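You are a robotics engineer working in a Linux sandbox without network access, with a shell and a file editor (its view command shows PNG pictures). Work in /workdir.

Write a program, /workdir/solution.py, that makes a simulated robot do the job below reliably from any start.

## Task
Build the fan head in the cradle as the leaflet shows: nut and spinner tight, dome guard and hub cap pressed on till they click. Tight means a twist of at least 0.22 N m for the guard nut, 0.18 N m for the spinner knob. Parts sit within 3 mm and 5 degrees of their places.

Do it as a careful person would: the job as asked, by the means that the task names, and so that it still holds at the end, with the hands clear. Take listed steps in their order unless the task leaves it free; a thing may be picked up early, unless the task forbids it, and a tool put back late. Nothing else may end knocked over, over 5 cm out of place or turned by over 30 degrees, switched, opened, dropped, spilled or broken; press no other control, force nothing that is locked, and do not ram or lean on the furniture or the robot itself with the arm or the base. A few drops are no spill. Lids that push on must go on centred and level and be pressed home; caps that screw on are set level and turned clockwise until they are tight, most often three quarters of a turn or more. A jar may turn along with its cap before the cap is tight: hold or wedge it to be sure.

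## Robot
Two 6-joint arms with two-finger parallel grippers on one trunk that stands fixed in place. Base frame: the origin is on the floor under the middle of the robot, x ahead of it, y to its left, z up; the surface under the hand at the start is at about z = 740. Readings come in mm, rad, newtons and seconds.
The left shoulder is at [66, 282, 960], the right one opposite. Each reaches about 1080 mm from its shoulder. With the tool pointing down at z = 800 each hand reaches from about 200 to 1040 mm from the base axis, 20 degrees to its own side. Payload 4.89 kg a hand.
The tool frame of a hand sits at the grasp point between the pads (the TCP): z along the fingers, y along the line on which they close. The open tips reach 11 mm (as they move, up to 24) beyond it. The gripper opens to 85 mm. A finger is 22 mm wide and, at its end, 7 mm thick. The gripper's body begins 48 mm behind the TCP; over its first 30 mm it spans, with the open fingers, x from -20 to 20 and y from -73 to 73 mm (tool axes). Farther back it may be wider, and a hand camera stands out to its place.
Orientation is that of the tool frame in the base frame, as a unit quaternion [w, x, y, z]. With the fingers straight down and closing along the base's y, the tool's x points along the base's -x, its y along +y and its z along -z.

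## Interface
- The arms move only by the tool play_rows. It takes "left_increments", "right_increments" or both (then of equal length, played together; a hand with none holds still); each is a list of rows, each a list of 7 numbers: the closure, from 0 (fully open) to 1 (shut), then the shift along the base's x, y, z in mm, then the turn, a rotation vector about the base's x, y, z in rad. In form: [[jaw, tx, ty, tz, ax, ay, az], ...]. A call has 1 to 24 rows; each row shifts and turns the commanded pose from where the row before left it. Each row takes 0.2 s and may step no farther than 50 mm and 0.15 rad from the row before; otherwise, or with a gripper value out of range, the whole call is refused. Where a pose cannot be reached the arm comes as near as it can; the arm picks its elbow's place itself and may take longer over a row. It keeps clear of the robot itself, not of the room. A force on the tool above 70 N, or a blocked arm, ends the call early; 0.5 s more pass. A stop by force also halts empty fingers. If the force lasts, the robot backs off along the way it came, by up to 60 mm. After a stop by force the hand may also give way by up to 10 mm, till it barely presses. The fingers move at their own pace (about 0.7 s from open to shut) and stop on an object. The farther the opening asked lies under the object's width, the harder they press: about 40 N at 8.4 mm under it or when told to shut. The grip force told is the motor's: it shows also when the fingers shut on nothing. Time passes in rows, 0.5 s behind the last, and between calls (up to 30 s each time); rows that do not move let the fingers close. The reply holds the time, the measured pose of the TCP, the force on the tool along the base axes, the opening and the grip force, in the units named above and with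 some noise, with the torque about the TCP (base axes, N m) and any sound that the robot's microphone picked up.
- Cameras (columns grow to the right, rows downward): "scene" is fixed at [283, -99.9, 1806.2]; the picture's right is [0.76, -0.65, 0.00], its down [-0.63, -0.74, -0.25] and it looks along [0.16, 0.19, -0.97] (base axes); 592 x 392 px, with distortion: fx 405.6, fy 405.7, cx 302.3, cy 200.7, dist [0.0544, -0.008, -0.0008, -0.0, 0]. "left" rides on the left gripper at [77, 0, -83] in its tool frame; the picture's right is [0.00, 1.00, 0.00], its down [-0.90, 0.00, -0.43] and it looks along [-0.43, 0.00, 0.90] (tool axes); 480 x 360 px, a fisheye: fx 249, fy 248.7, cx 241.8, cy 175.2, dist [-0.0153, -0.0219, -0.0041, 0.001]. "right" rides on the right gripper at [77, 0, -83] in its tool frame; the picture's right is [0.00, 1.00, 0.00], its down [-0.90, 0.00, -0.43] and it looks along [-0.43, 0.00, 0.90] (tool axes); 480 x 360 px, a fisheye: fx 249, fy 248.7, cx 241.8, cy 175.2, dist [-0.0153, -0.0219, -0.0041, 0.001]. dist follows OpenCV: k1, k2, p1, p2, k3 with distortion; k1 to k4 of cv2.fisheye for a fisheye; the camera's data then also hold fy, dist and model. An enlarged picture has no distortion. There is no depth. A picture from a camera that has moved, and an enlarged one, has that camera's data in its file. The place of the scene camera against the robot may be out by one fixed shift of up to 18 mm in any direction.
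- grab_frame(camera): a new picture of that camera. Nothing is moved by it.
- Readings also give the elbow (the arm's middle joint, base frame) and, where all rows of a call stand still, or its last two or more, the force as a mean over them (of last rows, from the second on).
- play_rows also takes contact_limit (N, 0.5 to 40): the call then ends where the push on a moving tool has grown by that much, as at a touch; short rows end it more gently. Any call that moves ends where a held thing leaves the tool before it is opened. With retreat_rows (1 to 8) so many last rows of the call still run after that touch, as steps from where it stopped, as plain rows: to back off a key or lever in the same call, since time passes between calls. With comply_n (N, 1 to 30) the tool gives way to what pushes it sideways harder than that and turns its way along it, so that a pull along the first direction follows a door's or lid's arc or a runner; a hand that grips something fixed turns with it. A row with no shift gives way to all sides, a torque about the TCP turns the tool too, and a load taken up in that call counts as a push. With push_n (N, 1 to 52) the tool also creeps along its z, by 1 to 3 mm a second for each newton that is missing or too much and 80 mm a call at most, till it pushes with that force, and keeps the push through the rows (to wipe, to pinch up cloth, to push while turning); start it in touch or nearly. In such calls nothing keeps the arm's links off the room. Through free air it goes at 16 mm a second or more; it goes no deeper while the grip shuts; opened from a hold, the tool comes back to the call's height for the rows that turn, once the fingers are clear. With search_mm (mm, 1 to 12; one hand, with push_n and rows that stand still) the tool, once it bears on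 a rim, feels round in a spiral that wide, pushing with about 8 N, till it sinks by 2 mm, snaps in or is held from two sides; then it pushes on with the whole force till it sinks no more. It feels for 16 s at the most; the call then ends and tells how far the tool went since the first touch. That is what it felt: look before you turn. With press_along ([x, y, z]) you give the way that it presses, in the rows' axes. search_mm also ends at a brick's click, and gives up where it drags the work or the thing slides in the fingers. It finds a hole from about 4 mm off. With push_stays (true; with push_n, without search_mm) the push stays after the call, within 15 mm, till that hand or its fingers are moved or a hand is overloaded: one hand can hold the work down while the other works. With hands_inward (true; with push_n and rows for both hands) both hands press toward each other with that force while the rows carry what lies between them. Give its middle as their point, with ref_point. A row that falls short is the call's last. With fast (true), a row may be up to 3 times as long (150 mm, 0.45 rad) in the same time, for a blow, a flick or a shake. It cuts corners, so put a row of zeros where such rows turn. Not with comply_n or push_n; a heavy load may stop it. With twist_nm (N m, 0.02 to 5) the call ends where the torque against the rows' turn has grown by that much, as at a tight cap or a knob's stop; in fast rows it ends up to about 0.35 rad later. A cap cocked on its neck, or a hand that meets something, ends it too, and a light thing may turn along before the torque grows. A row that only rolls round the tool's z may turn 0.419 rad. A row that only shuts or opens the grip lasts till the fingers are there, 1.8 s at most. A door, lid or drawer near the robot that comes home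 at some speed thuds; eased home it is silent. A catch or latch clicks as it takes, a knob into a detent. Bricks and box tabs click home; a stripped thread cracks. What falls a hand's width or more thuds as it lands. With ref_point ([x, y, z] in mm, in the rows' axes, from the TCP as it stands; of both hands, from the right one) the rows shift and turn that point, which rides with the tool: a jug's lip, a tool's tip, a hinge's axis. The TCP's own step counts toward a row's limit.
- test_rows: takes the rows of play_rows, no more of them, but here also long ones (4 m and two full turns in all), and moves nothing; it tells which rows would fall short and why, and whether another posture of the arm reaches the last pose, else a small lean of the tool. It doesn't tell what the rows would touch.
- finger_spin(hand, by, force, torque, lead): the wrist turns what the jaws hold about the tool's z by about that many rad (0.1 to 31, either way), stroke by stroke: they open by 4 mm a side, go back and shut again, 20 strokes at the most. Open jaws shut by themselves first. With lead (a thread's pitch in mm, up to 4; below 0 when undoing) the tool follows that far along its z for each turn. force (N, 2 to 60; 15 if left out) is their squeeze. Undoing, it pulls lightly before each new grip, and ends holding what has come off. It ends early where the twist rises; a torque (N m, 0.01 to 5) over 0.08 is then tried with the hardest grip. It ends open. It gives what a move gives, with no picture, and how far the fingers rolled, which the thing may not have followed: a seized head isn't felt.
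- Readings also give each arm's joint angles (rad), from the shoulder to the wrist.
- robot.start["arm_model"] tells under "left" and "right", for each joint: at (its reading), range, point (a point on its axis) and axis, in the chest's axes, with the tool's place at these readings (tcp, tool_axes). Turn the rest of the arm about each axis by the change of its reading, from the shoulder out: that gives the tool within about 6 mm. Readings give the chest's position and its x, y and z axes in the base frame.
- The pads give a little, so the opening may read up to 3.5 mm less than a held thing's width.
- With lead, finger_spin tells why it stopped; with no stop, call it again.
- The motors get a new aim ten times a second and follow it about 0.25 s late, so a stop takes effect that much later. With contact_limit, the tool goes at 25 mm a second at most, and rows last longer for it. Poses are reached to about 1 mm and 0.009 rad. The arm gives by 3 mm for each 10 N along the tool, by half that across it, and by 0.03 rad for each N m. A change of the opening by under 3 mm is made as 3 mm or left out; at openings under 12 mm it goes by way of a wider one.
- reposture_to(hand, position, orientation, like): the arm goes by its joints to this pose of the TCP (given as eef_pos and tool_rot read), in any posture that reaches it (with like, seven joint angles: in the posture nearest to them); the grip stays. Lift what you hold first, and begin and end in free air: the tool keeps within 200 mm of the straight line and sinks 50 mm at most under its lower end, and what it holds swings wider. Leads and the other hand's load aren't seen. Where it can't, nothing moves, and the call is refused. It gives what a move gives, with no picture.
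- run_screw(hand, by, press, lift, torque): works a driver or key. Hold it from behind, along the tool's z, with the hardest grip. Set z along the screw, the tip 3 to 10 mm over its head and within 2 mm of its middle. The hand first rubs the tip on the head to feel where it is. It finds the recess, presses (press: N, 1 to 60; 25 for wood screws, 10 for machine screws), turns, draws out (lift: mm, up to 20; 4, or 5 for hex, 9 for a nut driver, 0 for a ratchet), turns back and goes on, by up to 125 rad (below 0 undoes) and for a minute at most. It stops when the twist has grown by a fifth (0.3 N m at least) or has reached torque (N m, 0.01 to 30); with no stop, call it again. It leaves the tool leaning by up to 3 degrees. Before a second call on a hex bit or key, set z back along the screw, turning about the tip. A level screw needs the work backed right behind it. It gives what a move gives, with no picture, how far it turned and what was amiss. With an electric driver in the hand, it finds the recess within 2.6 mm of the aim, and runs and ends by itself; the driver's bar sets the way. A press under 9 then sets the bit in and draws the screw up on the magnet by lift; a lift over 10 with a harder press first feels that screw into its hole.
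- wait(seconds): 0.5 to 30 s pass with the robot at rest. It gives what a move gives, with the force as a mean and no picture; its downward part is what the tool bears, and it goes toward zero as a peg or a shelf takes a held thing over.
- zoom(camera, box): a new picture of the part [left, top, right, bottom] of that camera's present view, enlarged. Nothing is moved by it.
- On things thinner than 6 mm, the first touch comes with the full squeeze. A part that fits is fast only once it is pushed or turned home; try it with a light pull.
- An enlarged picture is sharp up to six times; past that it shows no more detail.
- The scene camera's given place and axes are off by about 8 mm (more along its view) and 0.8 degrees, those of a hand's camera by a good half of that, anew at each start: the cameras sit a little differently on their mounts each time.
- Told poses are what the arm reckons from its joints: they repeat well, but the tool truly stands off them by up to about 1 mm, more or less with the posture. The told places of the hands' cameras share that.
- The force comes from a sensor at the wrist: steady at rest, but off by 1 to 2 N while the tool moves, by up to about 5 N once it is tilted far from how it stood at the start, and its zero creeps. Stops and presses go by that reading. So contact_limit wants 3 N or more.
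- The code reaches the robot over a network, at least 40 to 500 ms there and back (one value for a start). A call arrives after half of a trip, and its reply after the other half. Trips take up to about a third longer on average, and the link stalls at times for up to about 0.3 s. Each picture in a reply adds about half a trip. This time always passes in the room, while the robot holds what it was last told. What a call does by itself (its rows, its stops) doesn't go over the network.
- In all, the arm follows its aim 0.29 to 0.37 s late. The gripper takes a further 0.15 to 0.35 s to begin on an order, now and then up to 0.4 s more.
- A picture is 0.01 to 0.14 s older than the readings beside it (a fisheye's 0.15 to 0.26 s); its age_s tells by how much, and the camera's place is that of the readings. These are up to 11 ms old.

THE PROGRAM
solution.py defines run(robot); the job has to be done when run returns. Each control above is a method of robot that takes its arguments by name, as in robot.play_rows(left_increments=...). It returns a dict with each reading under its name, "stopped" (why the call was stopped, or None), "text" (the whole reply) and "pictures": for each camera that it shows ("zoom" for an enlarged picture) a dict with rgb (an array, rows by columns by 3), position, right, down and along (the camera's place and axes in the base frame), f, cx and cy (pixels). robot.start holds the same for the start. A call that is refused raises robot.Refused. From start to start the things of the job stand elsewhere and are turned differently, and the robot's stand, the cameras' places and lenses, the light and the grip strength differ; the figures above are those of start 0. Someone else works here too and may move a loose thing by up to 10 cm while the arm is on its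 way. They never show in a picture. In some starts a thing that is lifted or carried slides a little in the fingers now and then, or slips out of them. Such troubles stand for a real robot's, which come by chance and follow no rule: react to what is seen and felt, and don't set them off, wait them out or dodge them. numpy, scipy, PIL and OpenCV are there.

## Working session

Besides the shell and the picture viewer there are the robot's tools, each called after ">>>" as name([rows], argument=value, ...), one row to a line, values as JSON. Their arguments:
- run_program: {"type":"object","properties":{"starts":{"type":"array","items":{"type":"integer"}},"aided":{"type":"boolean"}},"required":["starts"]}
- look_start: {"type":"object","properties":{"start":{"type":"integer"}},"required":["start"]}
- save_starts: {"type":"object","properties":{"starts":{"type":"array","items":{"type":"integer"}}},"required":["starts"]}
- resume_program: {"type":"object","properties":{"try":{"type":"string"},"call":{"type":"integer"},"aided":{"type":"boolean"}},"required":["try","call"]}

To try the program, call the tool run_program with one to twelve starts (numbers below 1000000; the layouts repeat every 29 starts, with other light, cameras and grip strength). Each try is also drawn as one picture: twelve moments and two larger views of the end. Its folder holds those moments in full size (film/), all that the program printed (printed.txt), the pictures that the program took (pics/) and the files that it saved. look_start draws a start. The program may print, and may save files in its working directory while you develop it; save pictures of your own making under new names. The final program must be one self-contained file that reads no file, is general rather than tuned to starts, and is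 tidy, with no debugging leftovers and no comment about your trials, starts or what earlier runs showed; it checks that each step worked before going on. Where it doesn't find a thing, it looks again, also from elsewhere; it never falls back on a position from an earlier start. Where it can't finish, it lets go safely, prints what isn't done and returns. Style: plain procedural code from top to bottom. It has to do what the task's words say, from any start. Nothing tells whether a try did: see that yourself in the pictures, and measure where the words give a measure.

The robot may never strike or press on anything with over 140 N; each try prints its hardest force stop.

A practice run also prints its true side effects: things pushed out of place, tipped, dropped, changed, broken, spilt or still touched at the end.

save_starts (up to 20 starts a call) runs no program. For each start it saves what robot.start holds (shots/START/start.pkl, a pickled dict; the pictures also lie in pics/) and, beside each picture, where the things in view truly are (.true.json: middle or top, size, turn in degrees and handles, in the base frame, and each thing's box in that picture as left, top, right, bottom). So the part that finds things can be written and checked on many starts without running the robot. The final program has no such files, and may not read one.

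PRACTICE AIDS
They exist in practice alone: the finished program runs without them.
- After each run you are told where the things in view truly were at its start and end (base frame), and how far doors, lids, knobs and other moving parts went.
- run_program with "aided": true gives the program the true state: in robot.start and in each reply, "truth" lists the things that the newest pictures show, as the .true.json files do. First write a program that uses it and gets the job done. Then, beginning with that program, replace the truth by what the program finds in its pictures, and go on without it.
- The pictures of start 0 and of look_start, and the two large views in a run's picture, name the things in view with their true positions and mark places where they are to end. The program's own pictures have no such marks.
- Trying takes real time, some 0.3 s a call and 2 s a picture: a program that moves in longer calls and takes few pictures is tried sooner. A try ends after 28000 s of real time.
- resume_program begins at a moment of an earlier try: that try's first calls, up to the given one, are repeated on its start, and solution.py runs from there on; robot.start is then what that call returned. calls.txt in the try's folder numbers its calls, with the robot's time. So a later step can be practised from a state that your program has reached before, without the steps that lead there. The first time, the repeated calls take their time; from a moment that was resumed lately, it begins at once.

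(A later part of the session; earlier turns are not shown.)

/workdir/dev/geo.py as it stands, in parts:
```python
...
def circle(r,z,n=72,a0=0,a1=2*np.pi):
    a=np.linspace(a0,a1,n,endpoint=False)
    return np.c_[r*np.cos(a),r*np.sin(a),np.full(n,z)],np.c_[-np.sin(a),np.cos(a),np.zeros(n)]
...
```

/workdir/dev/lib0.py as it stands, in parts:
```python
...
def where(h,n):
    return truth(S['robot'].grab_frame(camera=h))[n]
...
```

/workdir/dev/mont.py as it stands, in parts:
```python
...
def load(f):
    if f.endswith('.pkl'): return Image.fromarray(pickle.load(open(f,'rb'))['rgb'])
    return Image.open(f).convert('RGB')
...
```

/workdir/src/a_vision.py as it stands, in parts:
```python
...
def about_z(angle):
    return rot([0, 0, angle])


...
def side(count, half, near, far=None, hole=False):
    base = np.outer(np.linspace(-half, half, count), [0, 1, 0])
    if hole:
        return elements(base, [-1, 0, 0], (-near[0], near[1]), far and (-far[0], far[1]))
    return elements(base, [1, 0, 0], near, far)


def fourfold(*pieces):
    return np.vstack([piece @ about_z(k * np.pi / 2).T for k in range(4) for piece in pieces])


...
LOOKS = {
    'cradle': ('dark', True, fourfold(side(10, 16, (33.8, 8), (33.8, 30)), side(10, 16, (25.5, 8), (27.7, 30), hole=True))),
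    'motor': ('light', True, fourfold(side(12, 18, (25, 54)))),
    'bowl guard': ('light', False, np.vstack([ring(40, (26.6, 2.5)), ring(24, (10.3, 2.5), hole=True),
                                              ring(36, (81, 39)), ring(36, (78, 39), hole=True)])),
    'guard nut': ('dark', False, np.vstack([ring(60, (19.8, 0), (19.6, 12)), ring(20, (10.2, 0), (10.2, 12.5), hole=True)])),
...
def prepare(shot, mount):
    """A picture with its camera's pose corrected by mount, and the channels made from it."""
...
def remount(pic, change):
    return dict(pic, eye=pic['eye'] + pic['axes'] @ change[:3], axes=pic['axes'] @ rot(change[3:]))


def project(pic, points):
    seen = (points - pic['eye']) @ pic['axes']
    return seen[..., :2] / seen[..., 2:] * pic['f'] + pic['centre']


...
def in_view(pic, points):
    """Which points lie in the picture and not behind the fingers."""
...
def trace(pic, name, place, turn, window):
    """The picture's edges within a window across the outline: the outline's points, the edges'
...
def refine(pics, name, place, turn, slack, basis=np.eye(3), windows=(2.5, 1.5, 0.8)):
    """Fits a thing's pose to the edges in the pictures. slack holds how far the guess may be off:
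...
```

```bash
cd /workdir; cat runs/024_start0/log.txt | cut -c1-260; ls runs/024_start0
```

```text
[  38.2] calibrated left [489.22 -30.   740.  ] 0.43 0.72 [ 0.71 -0.91 -0.85 -4.41 -6.05 -2.09]
[  67.6] calibrated right [489.56 -30.6  740.  ] 0.1 0.78 [-0.83 -7.42 -4.21 -6.22  0.14  0.1 ]
[  95.9] identify dome guard (np.float32(0.9020531), array([ 550.8, -220.3,  740. ]), np.float64(0.0)) [np.float32(0.3)]
[  95.9] identify bowl guard (np.float32(0.73712254), array([476.4, 258.4, 740. ]), np.float64(0.0)) [np.float32(0.26)]
[  95.9] identify impeller (np.float32(0.7313716), array([ 311.4, -208.3,  740. ]), np.float64(0.9075712110370514)) [np.float32(0.4)]
[  95.9] identify motor (np.float32(0.9747894), array([297.8, 146.6, 740. ]), np.float64(1.0471975511965976)) [np.float32(0.46)]
[  95.9] identify guard nut (np.float32(0.83388424), array([308.4, 285.4, 740. ]), np.float64(0.0)) [np.float32(0.46)]
[  95.9] identify hub cap (np.float32(0.9507438), array([366. ,  61.8, 740. ]), np.float64(0.0)) [np.float32(0.56)]
[  95.9] identify spinner knob (np.float32(0.9421884), array([510. ,  88.5, 740. ]), np.float64(0.0)) [np.float32(0.55)]
[  95.9] moving spinner knob from [510.   88.5 740. ] to [549.56 129.4  740.  ]
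[ 108.7] sight spinner knob 0.99 [507.79  88.72 740.  ] 0.0 0.98
            TRUE ([509.0, 89.0], [740.0, 756.0], 'tilt', 0, 'yaw', 122.0)
[ 108.7] test every row is in reach
[ 117.3] sight spinner knob 0.97 [505.76  89.61 740.  ] 0.0 0.98
            TRUE ([509.0, 89.0], [740.0, 756.0], 'tilt', 0, 'yaw', 122.0)
[ 138.7] sight motor 0.91 [296.74 147.71 740.  ] 59.8 0.48
            TRUE ([297.0, 148.0], [740.0, 854.0], 'tilt', 0, 'yaw', 149.0)
[ 138.7] test every row is in reach
[ 147.0] sight motor 0.8 [294.78 147.6  740.  ] 59.7 0.65
            TRUE ([297.0, 148.0], [740.0, 854.0], 'tilt', 0, 'yaw', 149.0)
[ 161.7] in hand motor was [-0.75  0.1  82.7 ] shift [-0.  -0.   0.5] 0.42 now [-0.45 -0.24 83.68] tilt [ 0.05 -0.47] yaw 88.29 0.52 at [489.95 -30.04 789.52]
            TRUE ([492.0, -30.0], [791.0, 905.0], 'tilt', 0, 'yaw', 179.0)
[ 165.2] seat motor (0, 0) foot 27.0 of 8 at [ 0.4   0.31 27.02]
[ 166.5] in hand motor was [-0.45 -0.24 83.68] shift [-1.5 -0.   2. ] 0.6 now [-1.92 -0.14 85.49] tilt [-0.34 -0.8 ] yaw 89.21 0.6 at [490.55 -28.77 783.22]
            TRUE ([491.0, -29.0], [786.0, 901.0], 'tilt', 1, 'yaw', -179.0)
[ 170.2] seat motor (0, 0) foot 25.0 of 8 at [ 0.86  0.16 25.01]
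[ 175.0] seat motor [1.8 0. ] foot 24.7 of 8 at [ 0.82  0.3  24.7 ]
[ 181.3] seat motor [0.9  1.56] foot 6.0 of 8 at [1.65 1.13 6.02]
[ 187.5] inspect motor 0.86 [-1.43  0.66  0.  ] 0.54 free [ 0.07  0.52 -3.18] [0.31 0.08] 0.96
            TRUE ([490.0, -30.0], [748.0, 862.0], 'tilt', 0, 'yaw', -179.0)
[ 193.6] sight bowl guard 0.7 [473.05 258.9  740.  ] 0.0 0.36
            TRUE ([477.0, 260.0], [740.0, 779.0], 'tilt', 0, 'yaw', -166.0)
[ 193.6] test every row is in reach
[ 202.2] sight bowl guard 0.55 [474.35 255.66 740.  ] 0.0 0.1
            TRUE ([477.0, 260.0], [740.0, 779.0], 'tilt', 0, 'yaw', -166.0)
[ 207.5] sight bowl guard 0.69 [473.01 258.97 740.  ] 0.0 0.4
            TRUE ([477.0, 260.0], [740.0, 779.0], 'tilt', 0, 'yaw', -166.0)
[ 207.5] test every row is in reach
[ 216.3] sight bowl guard 0.58 [474.6  254.87 740.  ] 0.0 0.12
            TRUE ([477.0, 260.0], [740.0, 779.0], 'tilt', 0, 'yaw', -166.0)
[ 221.6] sight bowl guard 0.7 [473.2  259.01 740.  ] 0.0 0.38
            TRUE ([477.0, 260.0], [740.0, 779.0], 'tilt', 0, 'yaw', -166.0)
[ 221.6] test every row is in reach
[ 230.5] sight bowl guard 0.55 [474.57 255.06 740.  ] 0.0 0.12
            TRUE ([477.0, 260.0], [740.0, 779.0], 'tilt', 0, 'yaw', -166.0)
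[ 235.7] sight bowl guard 0.7 [473.17 259.19 740.  ] 0.0 0.37
            TRUE ([477.0, 260.0], [740.0, 779.0], 'tilt', 0, 'yaw', -166.0)
[ 235.7] test every row is in reach
[ 244.4] sight bowl guard 0.54 [474.34 255.61 740.  ] 0.0 0.11
            TRUE ([477.0, 260.0], [740.0, 779.0], 'tilt', 0, 'yaw', -166.0)
[ 249.6] sight bowl guard 0.7 [473.1  258.98 740.  ] 0.0 0.38
            TRUE ([477.0, 260.0], [740.0, 779.0], 'tilt', 0, 'yaw', -166.0)
[ 249.6] test every row is in reach
[ 258.5] sight bowl guard 0.56 [474.53 256.05 740.  ] 0.0 0.12
            TRUE ([477.0, 260.0], [740.0, 779.0], 'tilt', 0, 'yaw', -166.0)
[ 263.8] sight bowl guard 0.7 [473.16 259.32 740.  ] 0.0 0.38
            TRUE ([477.0, 260.0], [740.0, 779.0], 'tilt', 0, 'yaw', -166.0)
[ 263.8] test every row is in reach
[ 272.7] sight bowl guard 0.54 [473.44 256.04 740.  ] 0.0 0.13
            TRUE ([477.0, 260.0], [740.0, 779.0], 'tilt', 0, 'yaw', -166.0)
[ 277.9] sight bowl guard 0.71 [473.   258.95 740.  ] 0.0 0.38
            TRUE ([477.0, 260.0], [740.0, 779.0], 'tilt', 0, 'yaw', -166.0)
[ 277.9] test every row is in reach
[ 287.0] sight bowl guard 0.55 [474.91 255.61 740.  ] 0.0 0.11
            TRUE ([477.0, 260.0], [740.0, 779.0], 'tilt', 0, 'yaw', -166.0)
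[ 292.2] sight bowl guard 0.71 [473.03 259.   740.  ] 0.0 0.37
            TRUE ([477.0, 260.0], [740.0, 779.0], 'tilt', 0, 'yaw', -166.0)
[ 292.2] test every row is in reach
[ 300.9] sight bowl guard 0.55 [473.36 254.06 740.  ] 0.0 0.18
            TRUE ([477.0, 260.0], [740.0, 779.0], 'tilt', 0, 'yaw', -166.0)
[ 304.6] END ['motor'] 8.81
calls.txt
film
film.png
log.txt
p001_find_cradle_.pkl
p002_calibrate_.pkl
p003_calibrate_.pkl
p004_calibrate_.pkl
p005_calibrate_.pkl
p006_calibrate_.pkl
p007_calibrate_.pkl
p008_calibrate_.pkl
p009_calibrate_.pkl
p010_calibrate_.pkl
p011_calibrate_.pkl
p012_calibrate_.pkl
p013_calibrate_.pkl
p014_survey_views_.pkl
p015_survey_views_.pkl
p016_survey_views_.pkl
p017_survey_views_.pkl
p018_survey_views_.pkl
p019_survey_views_.pkl
p020_sight_spinner.pkl
p021_sight_spinner.pkl
p022_sight_motor.pkl
p023_sight_motor.pkl
p024_in_hand_motor.pkl
p025_in_hand_motor.pkl
p026_inspect_motor.pkl
p027_sight_bowl.pkl
p028_sight_bowl.pkl
p029_sight_bowl.pkl
p030_sight_bowl.pkl
p031_sight_bowl.pkl
p032_sight_bowl.pkl
p033_sight_bowl.pkl
p034_sight_bowl.pkl
p035_sight_bowl.pkl
p036_sight_bowl.pkl
p037_sight_bowl.pkl
p038_sight_bowl.pkl
p039_sight_bowl.pkl
p040_sight_bowl.pkl
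p041_sight_bowl.pkl
p042_sight_bowl.pkl
pics
printed.txt
solution.py
```

View /workdir/runs/024_start0/film.png

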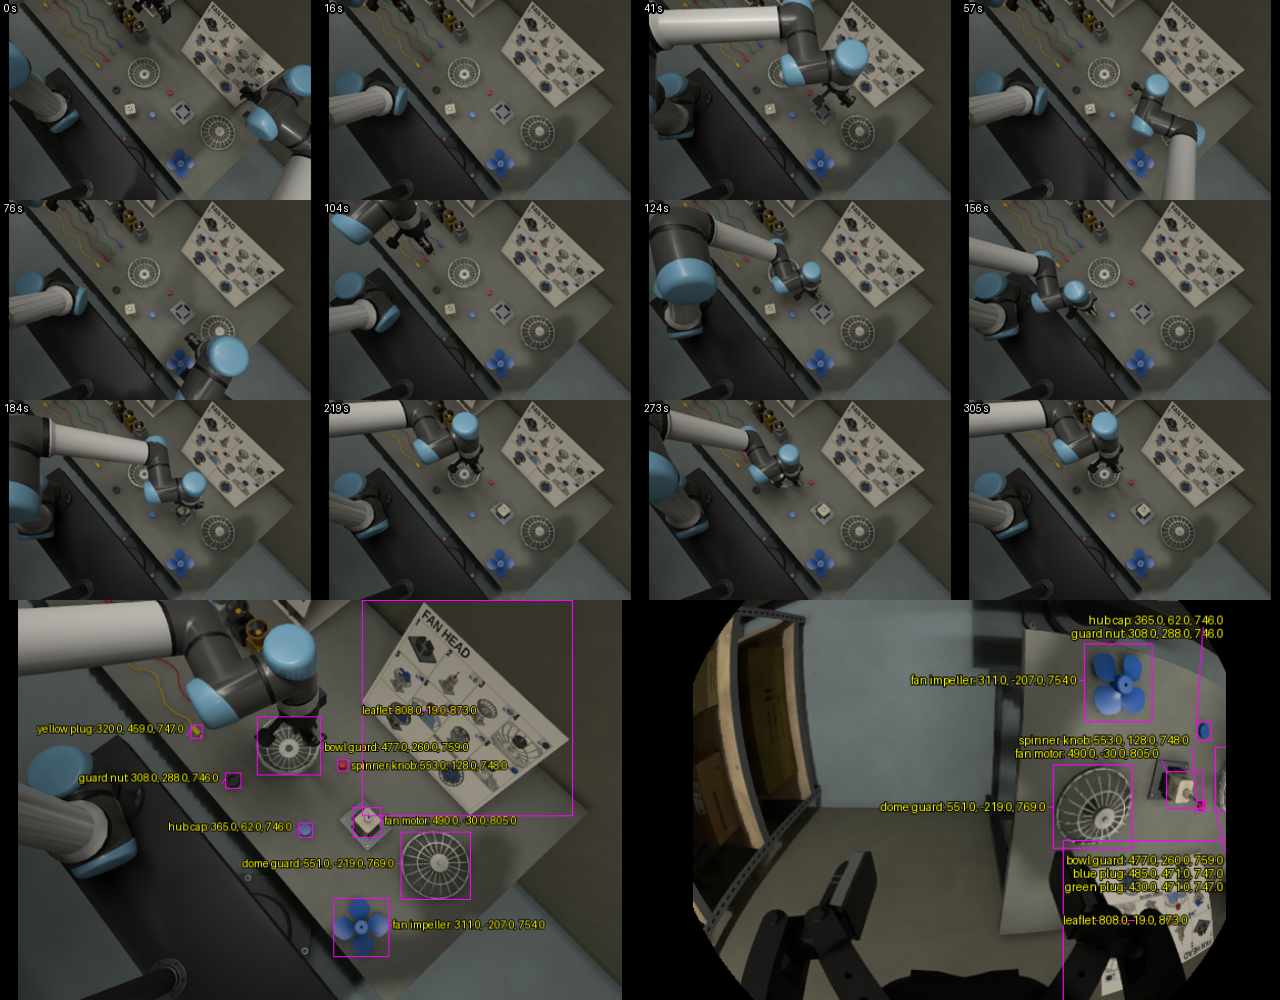

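```bash
cd /workdir; cat dev/geo.py | head -80; cat dev/truths.py; cat dev/mont.py; python3 -c "
import pickle; print(pickle.load(open('dev/par.pkl','rb')))"
```

```text
import numpy as np, pickle, cv2
from scipy.spatial.transform import Rotation as Rot
from scipy.optimize import least_squares
from scipy.ndimage import map_coordinates, gaussian_filter
from PIL import Image, ImageDraw
def rv(v): return Rot.from_rotvec(v).as_matrix()
def loadpic(f,hand):
    P=pickle.load(open(f,'rb')); P['hand']=hand; P['name']=f.split('/')[-1][:-4]
    R=np.array([P['right'],P['down'],P['along']]).T
    u,_,vt=np.linalg.svd(R); P['R']=u@vt
    P['img']=gaussian_filter(P['rgb'].astype(np.float32),(0.7,0.7,0))
    return P
def proj(P,X,m):
    R=P['R']@rv(m[3:]*1e-3); c=P['position']+P['R']@m[:3]
    q=(X-c)@R
    return q[:,:2]/q[:,2:]*P['f']+[P['cx'],P['cy']]
def circle(r,z,n=72,a0=0,a1=2*np.pi):
    a=np.linspace(a0,a1,n,endpoint=False)
    return np.c_[r*np.cos(a),r*np.sin(a),np.full(n,z)],np.c_[-np.sin(a),np.cos(a),np.zeros(n)]
def seg(a,b,n=10):
    a=np.array(a,float);b=np.array(b,float); s=np.linspace(.1,.9,n)[:,None]
    return a+(b-a)*s,np.tile((b-a)/np.linalg.norm(b-a),(n,1))
def search(P,u,n,L):
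    s=np.arange(-L-1,L+1.01,0.5); t=np.c_[-n[:,1],n[:,0]]
    prof=0
    for o in (-1.5,0,1.5):
        pts=u[:,None]+n[:,None]*s[None,:,None]+t[:,None]*o
        prof=prof+np.stack([map_coordinates(P['img'][...,c],[pts[...,1],pts[...,0]],order=1,mode='nearest') for c in range(3)],-1)/3
    g=np.linalg.norm(prof[:,2:]-prof[:,:-2],axis=-1); s=s[1:-1]
    pk=np.zeros_like(g,bool); pk[:,1:-1]=(g[:,1:-1]>=g[:,:-2])&(g[:,1:-1]>g[:,2:])
    sc=np.where(pk,np.sqrt(g)*np.exp(-0.5*(s/(0.6*L))**2),0)
    i=np.clip(sc.argmax(1),1,len(s)-2); k=np.arange(len(u))
    a,b,c=g[k,i-1],g[k,i],g[k,i+1]
    d=s[i]+0.25*np.clip((a-c)/np.minimum(a-2*b+c,-1e-6),-1,1)
    H,W=P['img'].shape[:2]
    ok=(b>3)&pk[k,i]&(u[:,0]>L)&(u[:,0]<W-L)&(u[:,1]>L)&(u[:,1]<H-L)
    return d,ok,b
def shift_search(P,u,n,W):
    if 'gx' not in P:
        im=cv2.GaussianBlur(P['img'],(0,0),0.8)
        P['gx']=cv2.Sobel(im,cv2.CV_32F,1,0)/8; P['gy']=cv2.Sobel(im,cv2.CV_32F,0,1)/8
    H=P['gx'].shape[0]; sc=np.zeros((2*W+1,2*W+1))
    gx=np.pad(P['gx'],((2*W,2*W),(2*W,2*W),(0,0))); gy=np.pad(P['gy'],((2*W,2*W),(2*W,2*W),(0,0)))
    for (x,y),(a,b) in zip(np.round(u).astype(int),n):
        if not(0<=x<H and 0<=y<H): continue
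        sl=(slice(y+W,y+3*W+1),slice(x+W,x+3*W+1))
        g=np.linalg.norm(gx[sl]*a+gy[sl]*b,axis=-1); t=np.linalg.norm(-gx[sl]*b+gy[sl]*a,axis=-1)
        g=np.maximum(g-t,0); sc+=g/(g+3)
    j,i=np.unravel_index(sc.argmax(),sc.shape)
    return np.array([i-W,j-W],float)
def fit(par,free,items,Ls,prior={},verbose=True):
    """items: list of (pic, fn(par)->(X,T))"""
    names=list(free)
    def mount(p,P): return np.array([p[P['hand'][0]+k] for k in ('x','y','z','a','b','c')])+np.array([p.get(P['name']+k,0) for k in ('x','y','z','a','b','c')])
    p0=dict(par)
    for L in Ls:
        obs=[]
        for P,fn in items:
            X,T=fn(par,P); m=mount(par,P); u=proj(P,X,m); t=proj(P,X+0.1*T,m)-u; t/=np.linalg.norm(t,axis=1)[:,None]+1e-9
            n=np.c_[t[:,1],-t[:,0]]
            if L<0: u=u+shift_search(P,u,n,-L)
            d,ok,b=search(P,u,n,L if L>0 else 4)
            obs.append((u+n*d[:,None],n,ok))
        def res(x,split=False):
            p=dict(par); p.update(zip(names,x)); out=[]
            for (P,fn),(q,n,ok) in zip(items,obs):
                X,_=fn(p,P); out.append(((proj(P,X,mount(p,P))-q)*n).sum(1)[ok])
            if split: return out
            out.append(np.array([(p[k]-v)/s*0.3 for k,(v,s) in prior.items()]))
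            return np.concatenate(out)
        x=least_squares(res,[par[k] for k in names],loss='cauchy',f_scale=max(0.4,abs(L)/6),max_nfev=15).x
        par=dict(par); par.update(zip(names,x))
    if verbose:
        for (P,fn),r in zip(items,res(x,True)): print(P['name'],len(r),round(float(np.median(abs(r))),2) if len(r) else None,end=' | ')
        print(); print({k:round(float(par[k]),2) for k in names})
    return par
def draw(par,items,out,cols=4,size=480):
    ims={}
    for P,fn in items:
        if P['name'] not in ims:
import json,numpy as np
NAMES={'motor':'fan motor','bowl guard':'bowl guard','guard nut':'guard nut','impeller':'fan impeller','spinner knob':'spinner knob','dome guard':'dome guard','hub cap':'hub cap','leaflet':'leaflet'}
def truths(start):
    T={}
    for c in ['scene','left','right']:
        for t in json.load(open(f'/workdir/shots/{start%29}/pics/000_{c}.true.json'))['things']: T[t['name']]=t
    return {k:T[v] for k,v in NAMES.items() if v in T}
import sys,pickle,glob
from PIL import Image,ImageDraw
import numpy as np
def load(f):
    if f.endswith('.pkl'): return Image.fromarray(pickle.load(open(f,'rb'))['rgb'])
    return Image.open(f).convert('RGB')
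def mont(files,cols,out,size=480,rot=True,gamma=0.7):
    n=len(files); W=Image.new('RGB',(size*cols,size*((n+cols-1)//cols)))
    for k,f in enumerate(files):
        im=load(f).point(lambda v:min(255,int(255*(v/255)**gamma)))
        if rot: im=im.rotate(180)
        s=size/max(im.size); im=im.resize((int(im.size[0]*s),int(im.size[1]*s)),Image.LANCZOS)
        ImageDraw.Draw(im).text((4,4),f.split('/')[-1][:-4],fill=(255,255,0))
        W.paste(im,(size*(k%cols),size*(k//cols)))
    W.save(out)
if __name__=='__main__':
    mont(sys.argv[4:],int(sys.argv[1]),'/workdir/dev/'+sys.argv[3]+'.png',int(sys.argv[2]))
{'lx': np.float64(-0.38899467699329676), 'ly': np.float64(0.6632321136243036), 'lz': np.float64(-0.10186414202995388), 'la': np.float64(0.8711634958602399), 'lb': np.float64(-2.713136115819568), 'lc': np.float64(2.1707485236336836), 'rx': 0.0, 'ry': 0.0, 'rz': 0.0, 'ra': 0.0, 'rb': 0.0, 'rc': 0.0, 'nutX': np.float64(307.0803294556412), 'nutY': np.float64(287.6346457626873), 'nut1r': np.float64(10.265879317707999), 'nut1z': np.float64(11.514440678096488), 'spiX': np.float64(508.225586874578), 'spiY': np.float64(89.06964157075164), 'spi1r': np.float64(9.975412210136657), 'spi1z': np.float64(13.771880435995145), 'capX': np.float64(364.68311371895135), 'capY': np.float64(62.18856730397507), 'cap1r': np.float64(15.87936084710961), 'cap1z': np.float64(10.6966403119653), 'bowX': np.float64(475.1298691725244), 'bowY': np.float64(259.15649999313115), 'bow1r': np.float64(10.328239473694799), 'bow1z': np.float64(1.2418712068437185), 'bow2r': np.float64(26.820955617670773), 'bow2z': np.float64(1.2550590234832735), 'cX': np.float64(489.32971142742105), 'cY': np.float64(-30.14950626605917), 'cyaw': np.float64(0.1756498204586548), 'ci': np.float64(27.755418178627956), 'co': np.float64(33.76585697657982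), 'cw': np.float64(18.867459739705144), 'cz': np.float64(30.116642500890386), 'guard_nut_0x': np.float64(-0.01200028374155174), 'guard_nut_0y': np.float64(-0.005488162309381272), 'guard_nut_0z': np.float64(-0.0016104636336221577), 'guard_nut_1x': np.float64(0.42225461701071754), 'guard_nut_1y': np.float64(0.0006777712233460229), 'guard_nut_1z': np.float64(0.0016522231906298034), 'spinner_knob_0x': np.float64(-0.03165221308913744), 'spinner_knob_0y': np.float64(-0.043124862736612236), 'spinner_knob_0z': np.float64(0.040095325892035356), 'spinner_knob_1x': np.float64(-0.0010540533481138727), 'spinner_knob_1y': np.float64(0.02573259404427387), 'spinner_knob_1z': np.float64(-0.015536998101551878), 'spinner_knob_2x': np.float64(0.11839981441743806), 'spinner_knob_2y': np.float64(-0.0054550955360620134), 'spinner_knob_2z': np.float64(-0.01580207496233172), 'hub_cap_0x': np.float64(-0.005190957891428352), 'hub_cap_0y': np.float64(-0.01134303381679105), 'hub_cap_0z': np.float64(0.03327125806857395), 'hub_cap_1x': np.float64(-0.015033208518002559), 'hub_cap_1y': np.float64(0.6938657679198967), 'hub_cap_1z': np.float64(-0.031995007413175056), 'hub_cap_2x': np.float64(0.17194535258763127), 'hub_cap_2y': np.float64(0.003934788396445924), 'hub_cap_2z': np.float64(0.0011320971124395521), 'bowl_guard_0x': np.float64(0.027660615796815263), 'bowl_guard_0y': np.float64(-0.4401025584875517), 'bowl_guard_0z': np.float64(-0.0010429357225358155), 'bowl_guard_1x': np.float64(0.012046473198367515), 'bowl_guard_1y': np.float64(0.1718129174965434), 'bowl_guard_1z': np.float64(-0.012008666702421402), 'bowl_guard_2x': np.float64(-0.0070618342536797885), 'bowl_guard_2y': np.float64(-0.012370454364419364), 'bowl_guard_2z': np.float64(-0.0017550114284552033), 'bowl_top_2.4x': np.float64(-0.015526343187048909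), 'bowl_top_2.4y': np.float64(0.06369860283956166), 'bowl_top_2.4z': np.float64(0.04964560352183628), 'bowl_hub_6x': np.float64(-0.25304965566620624), 'bowl_hub_6y': np.float64(-0.018451671782211933), 'bowl_hub_6z': np.float64(-0.02600253367959349), 'cradle_0x': np.float64(0.162613329621187), 'cradle_0y': np.float64(-0.6617379917835392), 'cradle_0z': np.float64(-0.08075097859730729), 'cradle_1x': np.float64(-0.4442422030794191), 'cradle_1y': np.float64(0.24081484164367015), 'cradle_1z': np.float64(0.01639520671472367), 'cradle_2x': np.float64(-0.03013264087611851), 'cradle_2y': np.float64(-0.03926184376175258), 'cradle_2z': np.float64(0.02769151638147072), 'cradle_top_3.5x': np.float64(0.0022971597257180785), 'cradle_top_3.5y': np.float64(0.013986708896532512), 'cradle_top_3.5z': np.float64(0.0038344059896472113), 'cradle_side_4x': np.float64(-0.5692452509602606), 'cradle_side_4y': np.float64(-0.0067481239369456434), 'cradle_side_4z': np.float64(-0.0056031829602257496)}
```

```bash
cd /workdir; cat > dev/tools.py <<'E'
import sys, glob, pickle, os
import numpy as np, cv2
np.set_printoptions(precision=2, suppress=True, linewidth=200)
exec(open('/workdir/src/a_vision.py').read())
exec(open('/workdir/src/b_robot.py').read())
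exec(open('/workdir/src/c_job.py').read())
def note(*w): print(*w)
NAMES={'motor': 'fan motor', 'impeller': 'fan impeller'}
def load(path, mount=None):
    d=pickle.load(open(path,'rb'))
    pic=dict(prepare(d, d['mount'] if mount is None else mount), tool=d['tool'])
    pic['d']=d; pic['path']=path
    return pic
def files(run, pat='*'):
    return sorted(glob.glob(f'/workdir/runs/{run}/p[0-9]*_{pat}*.pkl'))
def truth_of(pic, name):
    t=pic['d']['truth'].get(NAMES.get(name,name))
    if t is None: return None
    return np.array([*t['centre'][:2], t['foot_top_z'][0]]), np.radians(t['yaw']), t['tilt']
def canvas(pic, k=2, gain=None):
    im=np.asarray(pic['d']['rgb'],np.float32)
    im=np.clip(im*(gain or 220/np.percentile(im,99.5)),0,255).astype(np.uint8)
    return cv2.resize(im,None,fx=k,fy=k,interpolation=cv2.INTER_CUBIC)
def dots(im, px, col, k=2, r=1):
    for p in px:
        if np.isfinite(p).all() and abs(p).max()<5000:
            cv2.circle(im,(int(((p[0]+.5)*k-.5)*16),int(((p[1]+.5)*k-.5)*16)),int(r*16),col,-1,cv2.LINE_AA,4)
def draw(im,pic,name,place,turn,k=2,window=1.5,edges=True):
    near, far, out, wall = LOOKS[name][2].transpose(1, 0, 2)
    facing = (((pic['eye'] - place) @ turn - far) * wall).sum(axis=1) > 0
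    pts=place+np.where(facing[:, None], near, far)@turn.T
    v=in_view(pic,pts)
    dots(im,project(pic,pts[v]),(0,255,0),k,1.3); dots(im,project(pic,pts[~v]),(0,120,255),k,1)
    if edges: dots(im,trace(pic,name,place,turn,window)[1],(255,0,0),k,1)
    return im
def save(ims,name,cols=2):
    h=max(i.shape[0] for i in ims); w=max(i.shape[1] for i in ims)
    rows=(len(ims)+cols-1)//cols
    out=np.zeros((rows*h,cols*w,3),np.uint8)
    for n,i in enumerate(ims): out[n//cols*h:n//cols*h+i.shape[0], n%cols*w:n%cols*w+i.shape[1]]=i
    cv2.imwrite(f'/workdir/dev/{name}.png',out[...,::-1])
E
cat > dev/v1.py <<'E'
exec(open('/workdir/dev/tools.py').read())
fs=files('024_start0')
m=pickle.load(open(fs[20],'rb'))['mount']
ims=[]
for f in fs[1:7]:
    p=load(f,m); ims.append(cv2.resize(draw(canvas(p),p,'cradle',np.array([489.22,-30,740]),about_z(np.radians(.43))),None,fx=.7,fy=.7,interpolation=cv2.INTER_AREA))
save(ims,'m1',3)
E
python3 dev/v1.py
```

```text
(no output)
```

View /workdir/dev/m1.png

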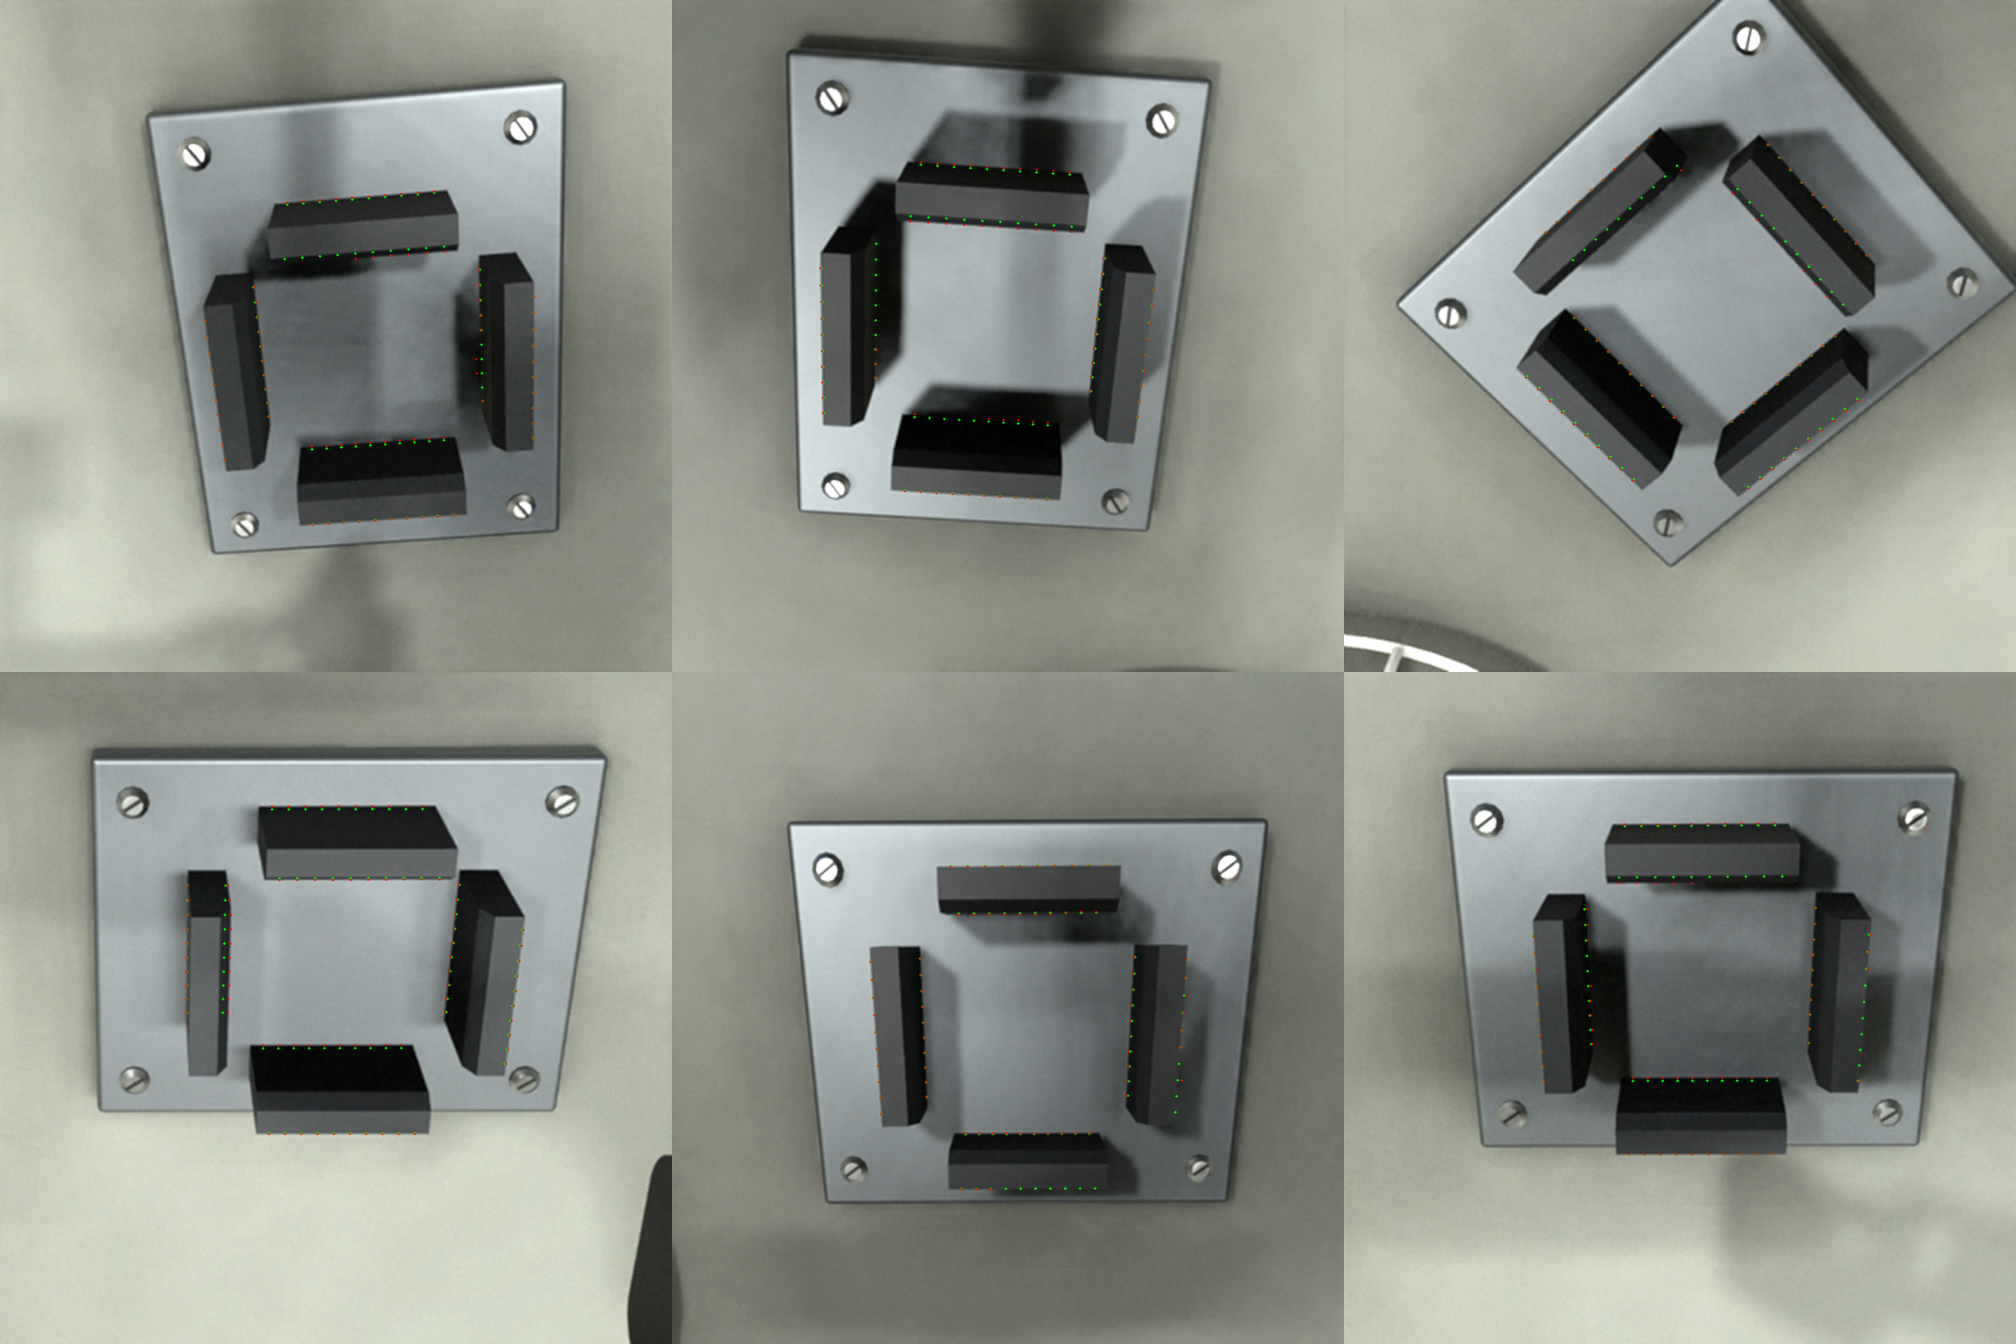

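```bash
cd /workdir; cat > dev/pf.py <<'E'
exec(open('/workdir/dev/tools.py').read())
from scipy.optimize import least_squares
def trace_ix(pic, channel, outline, place, turn, window):
    LOOKS['_']=(channel,False,outline)
    near, far, out, wall = outline.transpose(1, 0, 2)
    facing = (((pic['eye'] - place) @ turn - far) * wall).sum(axis=1) > 0
    own=np.where(facing[:,None],near,far)
    o,px,n,v=trace(pic,'_',place,turn,window)
    ix=np.array([np.argmin(abs(own-q).sum(1)) for q in o],int)
    return ix,facing[ix],px,n
def mnt(p,pic):
    k=pic['key']
    return np.array([p.get(k+a,0) for a in 'xyzabc'])*[1,1,1,1e-3,1e-3,1e-3]
def view(p,pic):
    v=remount(pic,mnt(p,pic))
    if pic['path']+'x' in p: v['eye']=v['eye']+[p[pic['path']+a] for a in 'xyz']
    return v
def pfit(par,free,items,windows=(2.5,1.5,.8,.6),prior={},show=None):
    """items: (pic(zero mount, key), channel, fn(par)->(outline,place,turn))"""
    par=dict(par)
    for w in windows:
        obs=[trace_ix(view(par,pic),ch,*fn(par),w) for pic,ch,fn in items]
        def res(x,split=False):
            p=dict(par); p.update(zip(free,x)); out=[]; cache={}
            for (pic,ch,fn),(ix,fa,px,n) in zip(items,obs):
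                if fn not in cache: cache[fn]=fn(p)
                o,place,turn=cache[fn]
                own=np.where(fa[:,None],o[ix,0],o[ix,1])
                out.append(((project(view(p,pic),place+own@turn.T)-px)*n).sum(1))
            if split: return out
            return np.concatenate(out+[np.array([(p[k]-v)/s*0.15 for k,(v,s) in prior.items()])])
        r=least_squares(res,[par.get(k,0) for k in free],loss='cauchy',f_scale=.2*w,max_nfev=12)
        par.update(zip(free,r.x))
    print('median |res|',np.array([np.median(abs(e)) if len(e) else -1 for e in res(r.x,True)]))
    print({k:round(float(par[k]),2) for k in free if '/' not in k})
    return par
def overlay(par,items,name,cols=3,k=2,scale=.7,window=.8):
    ims={}
    for pic,ch,fn in items:
        o,place,turn=fn(par); LOOKS['_']=(ch,False,o)
        im=ims.setdefault(pic['path'],canvas(pic,k))
        draw(im,view(par,pic),'_',place,turn,k,window)
    save([cv2.resize(i,None,fx=scale,fy=scale,interpolation=cv2.INTER_AREA) for i in ims.values()],name,cols)
def raw(f,key=None):
    p=load(f,np.zeros(6)); p['key']=key or p['d']['hand'][0]; return p
E
cat > dev/v2.py <<'E'
exec(open('/workdir/dev/pf.py').read())
fs=files('024_start0')
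def cr(h):
    return lambda p:(fourfold(side(14,16,(p['co'],8),(p['co'],p['cz'])),side(14,16,(p['ci'],8),(p['ci'],p['kz']),hole=True)),np.array([p[h+'X'],p[h+'Y'],740]),about_z(p[h+'W']*1e-3))
par=dict(co=33.8,cz=31,ci=25.5,kz=27,lX=489.2,lY=-30,lW=7,rX=489.56,rY=-30.6,rW=2)
for h,m in (('l',[ 0.71,-0.91,-0.85,-4.41,-6.05,-2.09]),('r',[-0.83,-7.42,-4.21,-6.22,0.14,0.1 ])):
    par.update({h+a:v for a,v in zip('xyzabc',m)})
F={h:cr(h) for h in 'lr'}
items=[(raw(f),'dark',F['l']) for f in fs[1:7]]+[(raw(f),'dark',F['r']) for f in fs[7:13]]
par=pfit(par,list(par),items)
overlay(par,items[:6],'m1')
free=list(par)
prior={it[0]['path']+a:(0,.3) for it in items for a in 'xyz'}
par.update({k:0 for k in prior})
par=pfit(par,free+list(prior),items,(.8,.6),prior)
print(np.array([par[k] for k in prior]).reshape(-1,3))
E
python3 dev/v2.py
```

```text
median |res| [0.02 0.09 0.04 0.05 0.13 0.05 0.05 0.04 0.04 0.05 0.05 0.07]
{'co': 33.89, 'cz': 31.77, 'ci': 25.56, 'kz': 27.73, 'lX': 489.22, 'lY': -29.89, 'lW': 2.91, 'rX': 489.53, 'rY': -30.57, 'rW': 3.21, 'lx': 0.32, 'ly': 0.84, 'lz': -2.58, 'la': -0.29, 'lb': -4.68, 'lc': 1.58, 'rx': -0.95, 'ry': -5.73, 'rz': -5.82, 'ra': -1.58, 'rb': 1.0, 'rc': -1.45}
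median |res| [0.03 0.03 0.02 0.02 0.05 0.03 0.03 0.04 0.03 0.04 0.05 0.06]
{'co': 33.92, 'cz': 31.9, 'ci': 25.61, 'kz': 27.93, 'lX': 489.28, 'lY': -29.8, 'lW': 1.33, 'rX': 489.54, 'rY': -30.51, 'rW': 1.85, 'lx': -0.06, 'ly': 0.72, 'lz': -2.85, 'la': -1.05, 'lb': -3.2, 'lc': 3.75, 'rx': -1.32, 'ry': -5.16, 'rz': -6.18, 'ra': 0.49, 'rb': 2.43, 'rc': 0.25}
[[ 0.08  0.09  0.01]
 [ 0.16 -0.04 -0.46]
 [-0.03 -0.08 -0.04]
 [-0.12 -0.02 -0.14]
 [-0.1   0.03  0.18]
 [ 0.02  0.02  0.16]
 [ 0.07  0.03 -0.04]
 [ 0.01  0.01 -0.09]
 [ 0.13 -0.14  0.18]
 [-0.04 -0.07  0.01]
 [-0.02  0.04 -0.21]
 [-0.18  0.11  0.39]]
```

```bash
cd /workdir; for d in runs/0{03,04,05,06,07,08,09,10,11,12,13,14,15,16,17,18,19,20,21}_start0; do echo $d: $(ls $d | grep pkl | sed 's/.pkl//' | tr '\n' ' '); done | cut -c1-700; python3 -c "
import pickle,glob
d=pickle.load(open(glob.glob('runs/00[3-9]_start0/*.pkl')[0],'rb')); print({k:(v if k!='rgb' else v.shape) for k,v in d.items()})" | cut -c1-1200
```

```text
runs/003_start0:
runs/004_start0: bowl_guard_0 bowl_guard_1 bowl_guard_2 cradle_0 cradle_1 cradle_2 dome_guard_0 dome_guard_1 dome_guard_2 fan_impeller_0 fan_impeller_1 fan_impeller_2 fan_motor_0 fan_motor_1 fan_motor_2 guard_nut_0 guard_nut_1 guard_nut_2 hub_cap_0 hub_cap_1 hub_cap_2 spinner_knob_0 spinner_knob_1 spinner_knob_2
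runs/005_start0:
runs/006_start0: bowl_hub_6 bowl_rim_side_2 bowl_rim_side_6 bowl_rim_top_6 bowl_top_2.4 cradle_side_4 cradle_top_3.5 dome_hub_6 dome_rim_side_6 dome_side_2.6 dome_top_2.4 imp_side_3.4 imp_top_3 motor_boss_6 motor_side_4
runs/007_start0: motor_pre watch_3
runs/008_start0:
runs/009_start0: bowl_grip bowl_held bowl_over bowl_pre motor_above motor_held w1 w2 w3 watch_3
runs/010_start0: nut_down nut_held nut_over nut_spin w0 w1 w2 w3
runs/011_start0:
runs/012_start0: guard_nut_held nut_down nut_over nut_spin w2 w3
runs/013_start0: nut_spin
runs/014_start0: nut_spin
runs/015_start0:
runs/016_start0: fan_impeller_held imp_down imp_over under w0 w1 watch_3
runs/017_start0: sp_down sp_over sp_spin spinner_knob_held w0 w1
runs/018_start0: sp_down sp_spin spinner_knob_held
runs/019_start0: sp_done sp_spin
runs/020_start0: dome_down dome_guard_held dome_held_wide dome_pushed
runs/021_start0: cap_down cap_on cap_pushed dome_on hub_cap_held
{'position': array([ 375.1, -219.1,  829.1]), 'right': array([-1.0e-04,  1.0e+00, -1.5e-03]), 'down': array([0.2223, 0.0015, 0.975 ]), 'along': array([ 9.750e-01, -2.000e-04, -2.223e-01]), 'f': 1464.8, 'cx': 238.6, 'cy': 241.0, 'age_s': 0.245, 'rgb': (480, 480, 3), 'tool': (array([ 488. , -218.7,  837.9]), array([[-6.19844875e-01,  8.71915424e-04,  7.84723882e-01],
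       [-8.71915424e-04,  9.99998000e-01, -1.79982542e-03],
       [-7.84723882e-01, -1.79982542e-03, -6.19842875e-01]]))}
```

```bash
cd /workdir; sed -i "s/fourfold(side(10, 16, (33.8, 8), (33.8, 30)), side(10, 16, (25.5, 8), (27.7, 30), hole=True))/fourfold(side(10, 16, (33.9, 8), (33.9, 32)), side(10, 16, (25.6, 8), (25.6, 28), hole=True))/" src/a_vision.py
cat > dev/v3.py <<'E'
exec(open('/workdir/dev/pf.py').read())
fs=files('024_start0')
m=np.array([0.1,0.8,-2.8,-0.7e-3,-4e-3,2.7e-3])
ims=[]
for i,name in ((19,'spinner knob'),(20,'spinner knob'),(21,'motor'),(22,'motor'),(23,'motor'),(25,'motor'),(26,'bowl guard'),(27,'bowl guard')):
    p=load(fs[i],m); pl,yaw,_=truth_of(p,name)
    a,t,s,_=refine([p],name,pl,about_z(yaw),[2,2,0,0,0,.05*LOOKS[name][1]])
    b,t2,s2,_=refine([p],name,pl,about_z(yaw),[2,2,3,0,0,.05*LOOKS[name][1]])
    print(name,a-pl,round(s,2),b-pl,round(s2,2))
    ims.append(cv2.resize(draw(canvas(p),p,name,a,t),None,fx=.6,fy=.6,interpolation=cv2.INTER_AREA))
save(ims,'m1',3)
E
python3 dev/v3.py
```

```text
spinner knob [-1.14  0.13  0.  ] 1.0 [-1.16  0.14  0.15] 1.0
spinner knob [-1.84  0.28  0.  ] 1.0 [-1.61  0.28 -0.36] 1.0
motor [-0.51  0.04  0.  ] 0.67 [-0.34  0.05 -3.5 ] 1.0
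motor [-1.34 -0.12  0.  ] 0.71 [-0.28  0.38 -2.77] 0.9
motor [-0.71 -1.09  0.  ] 0.58 [-0.89 -1.19  0.42] 0.54
motor [-0.71  0.51  0.  ] 0.92 [-0.24  0.45 -1.45] 1.0
bowl guard [-1.7  -0.75  0.  ] 0.49 [-0.31 -0.73 -4.99] 0.47
bowl guard [-1.71 -0.73  0.  ] 0.34 [-0.58  0.3  -2.52] 0.5
```

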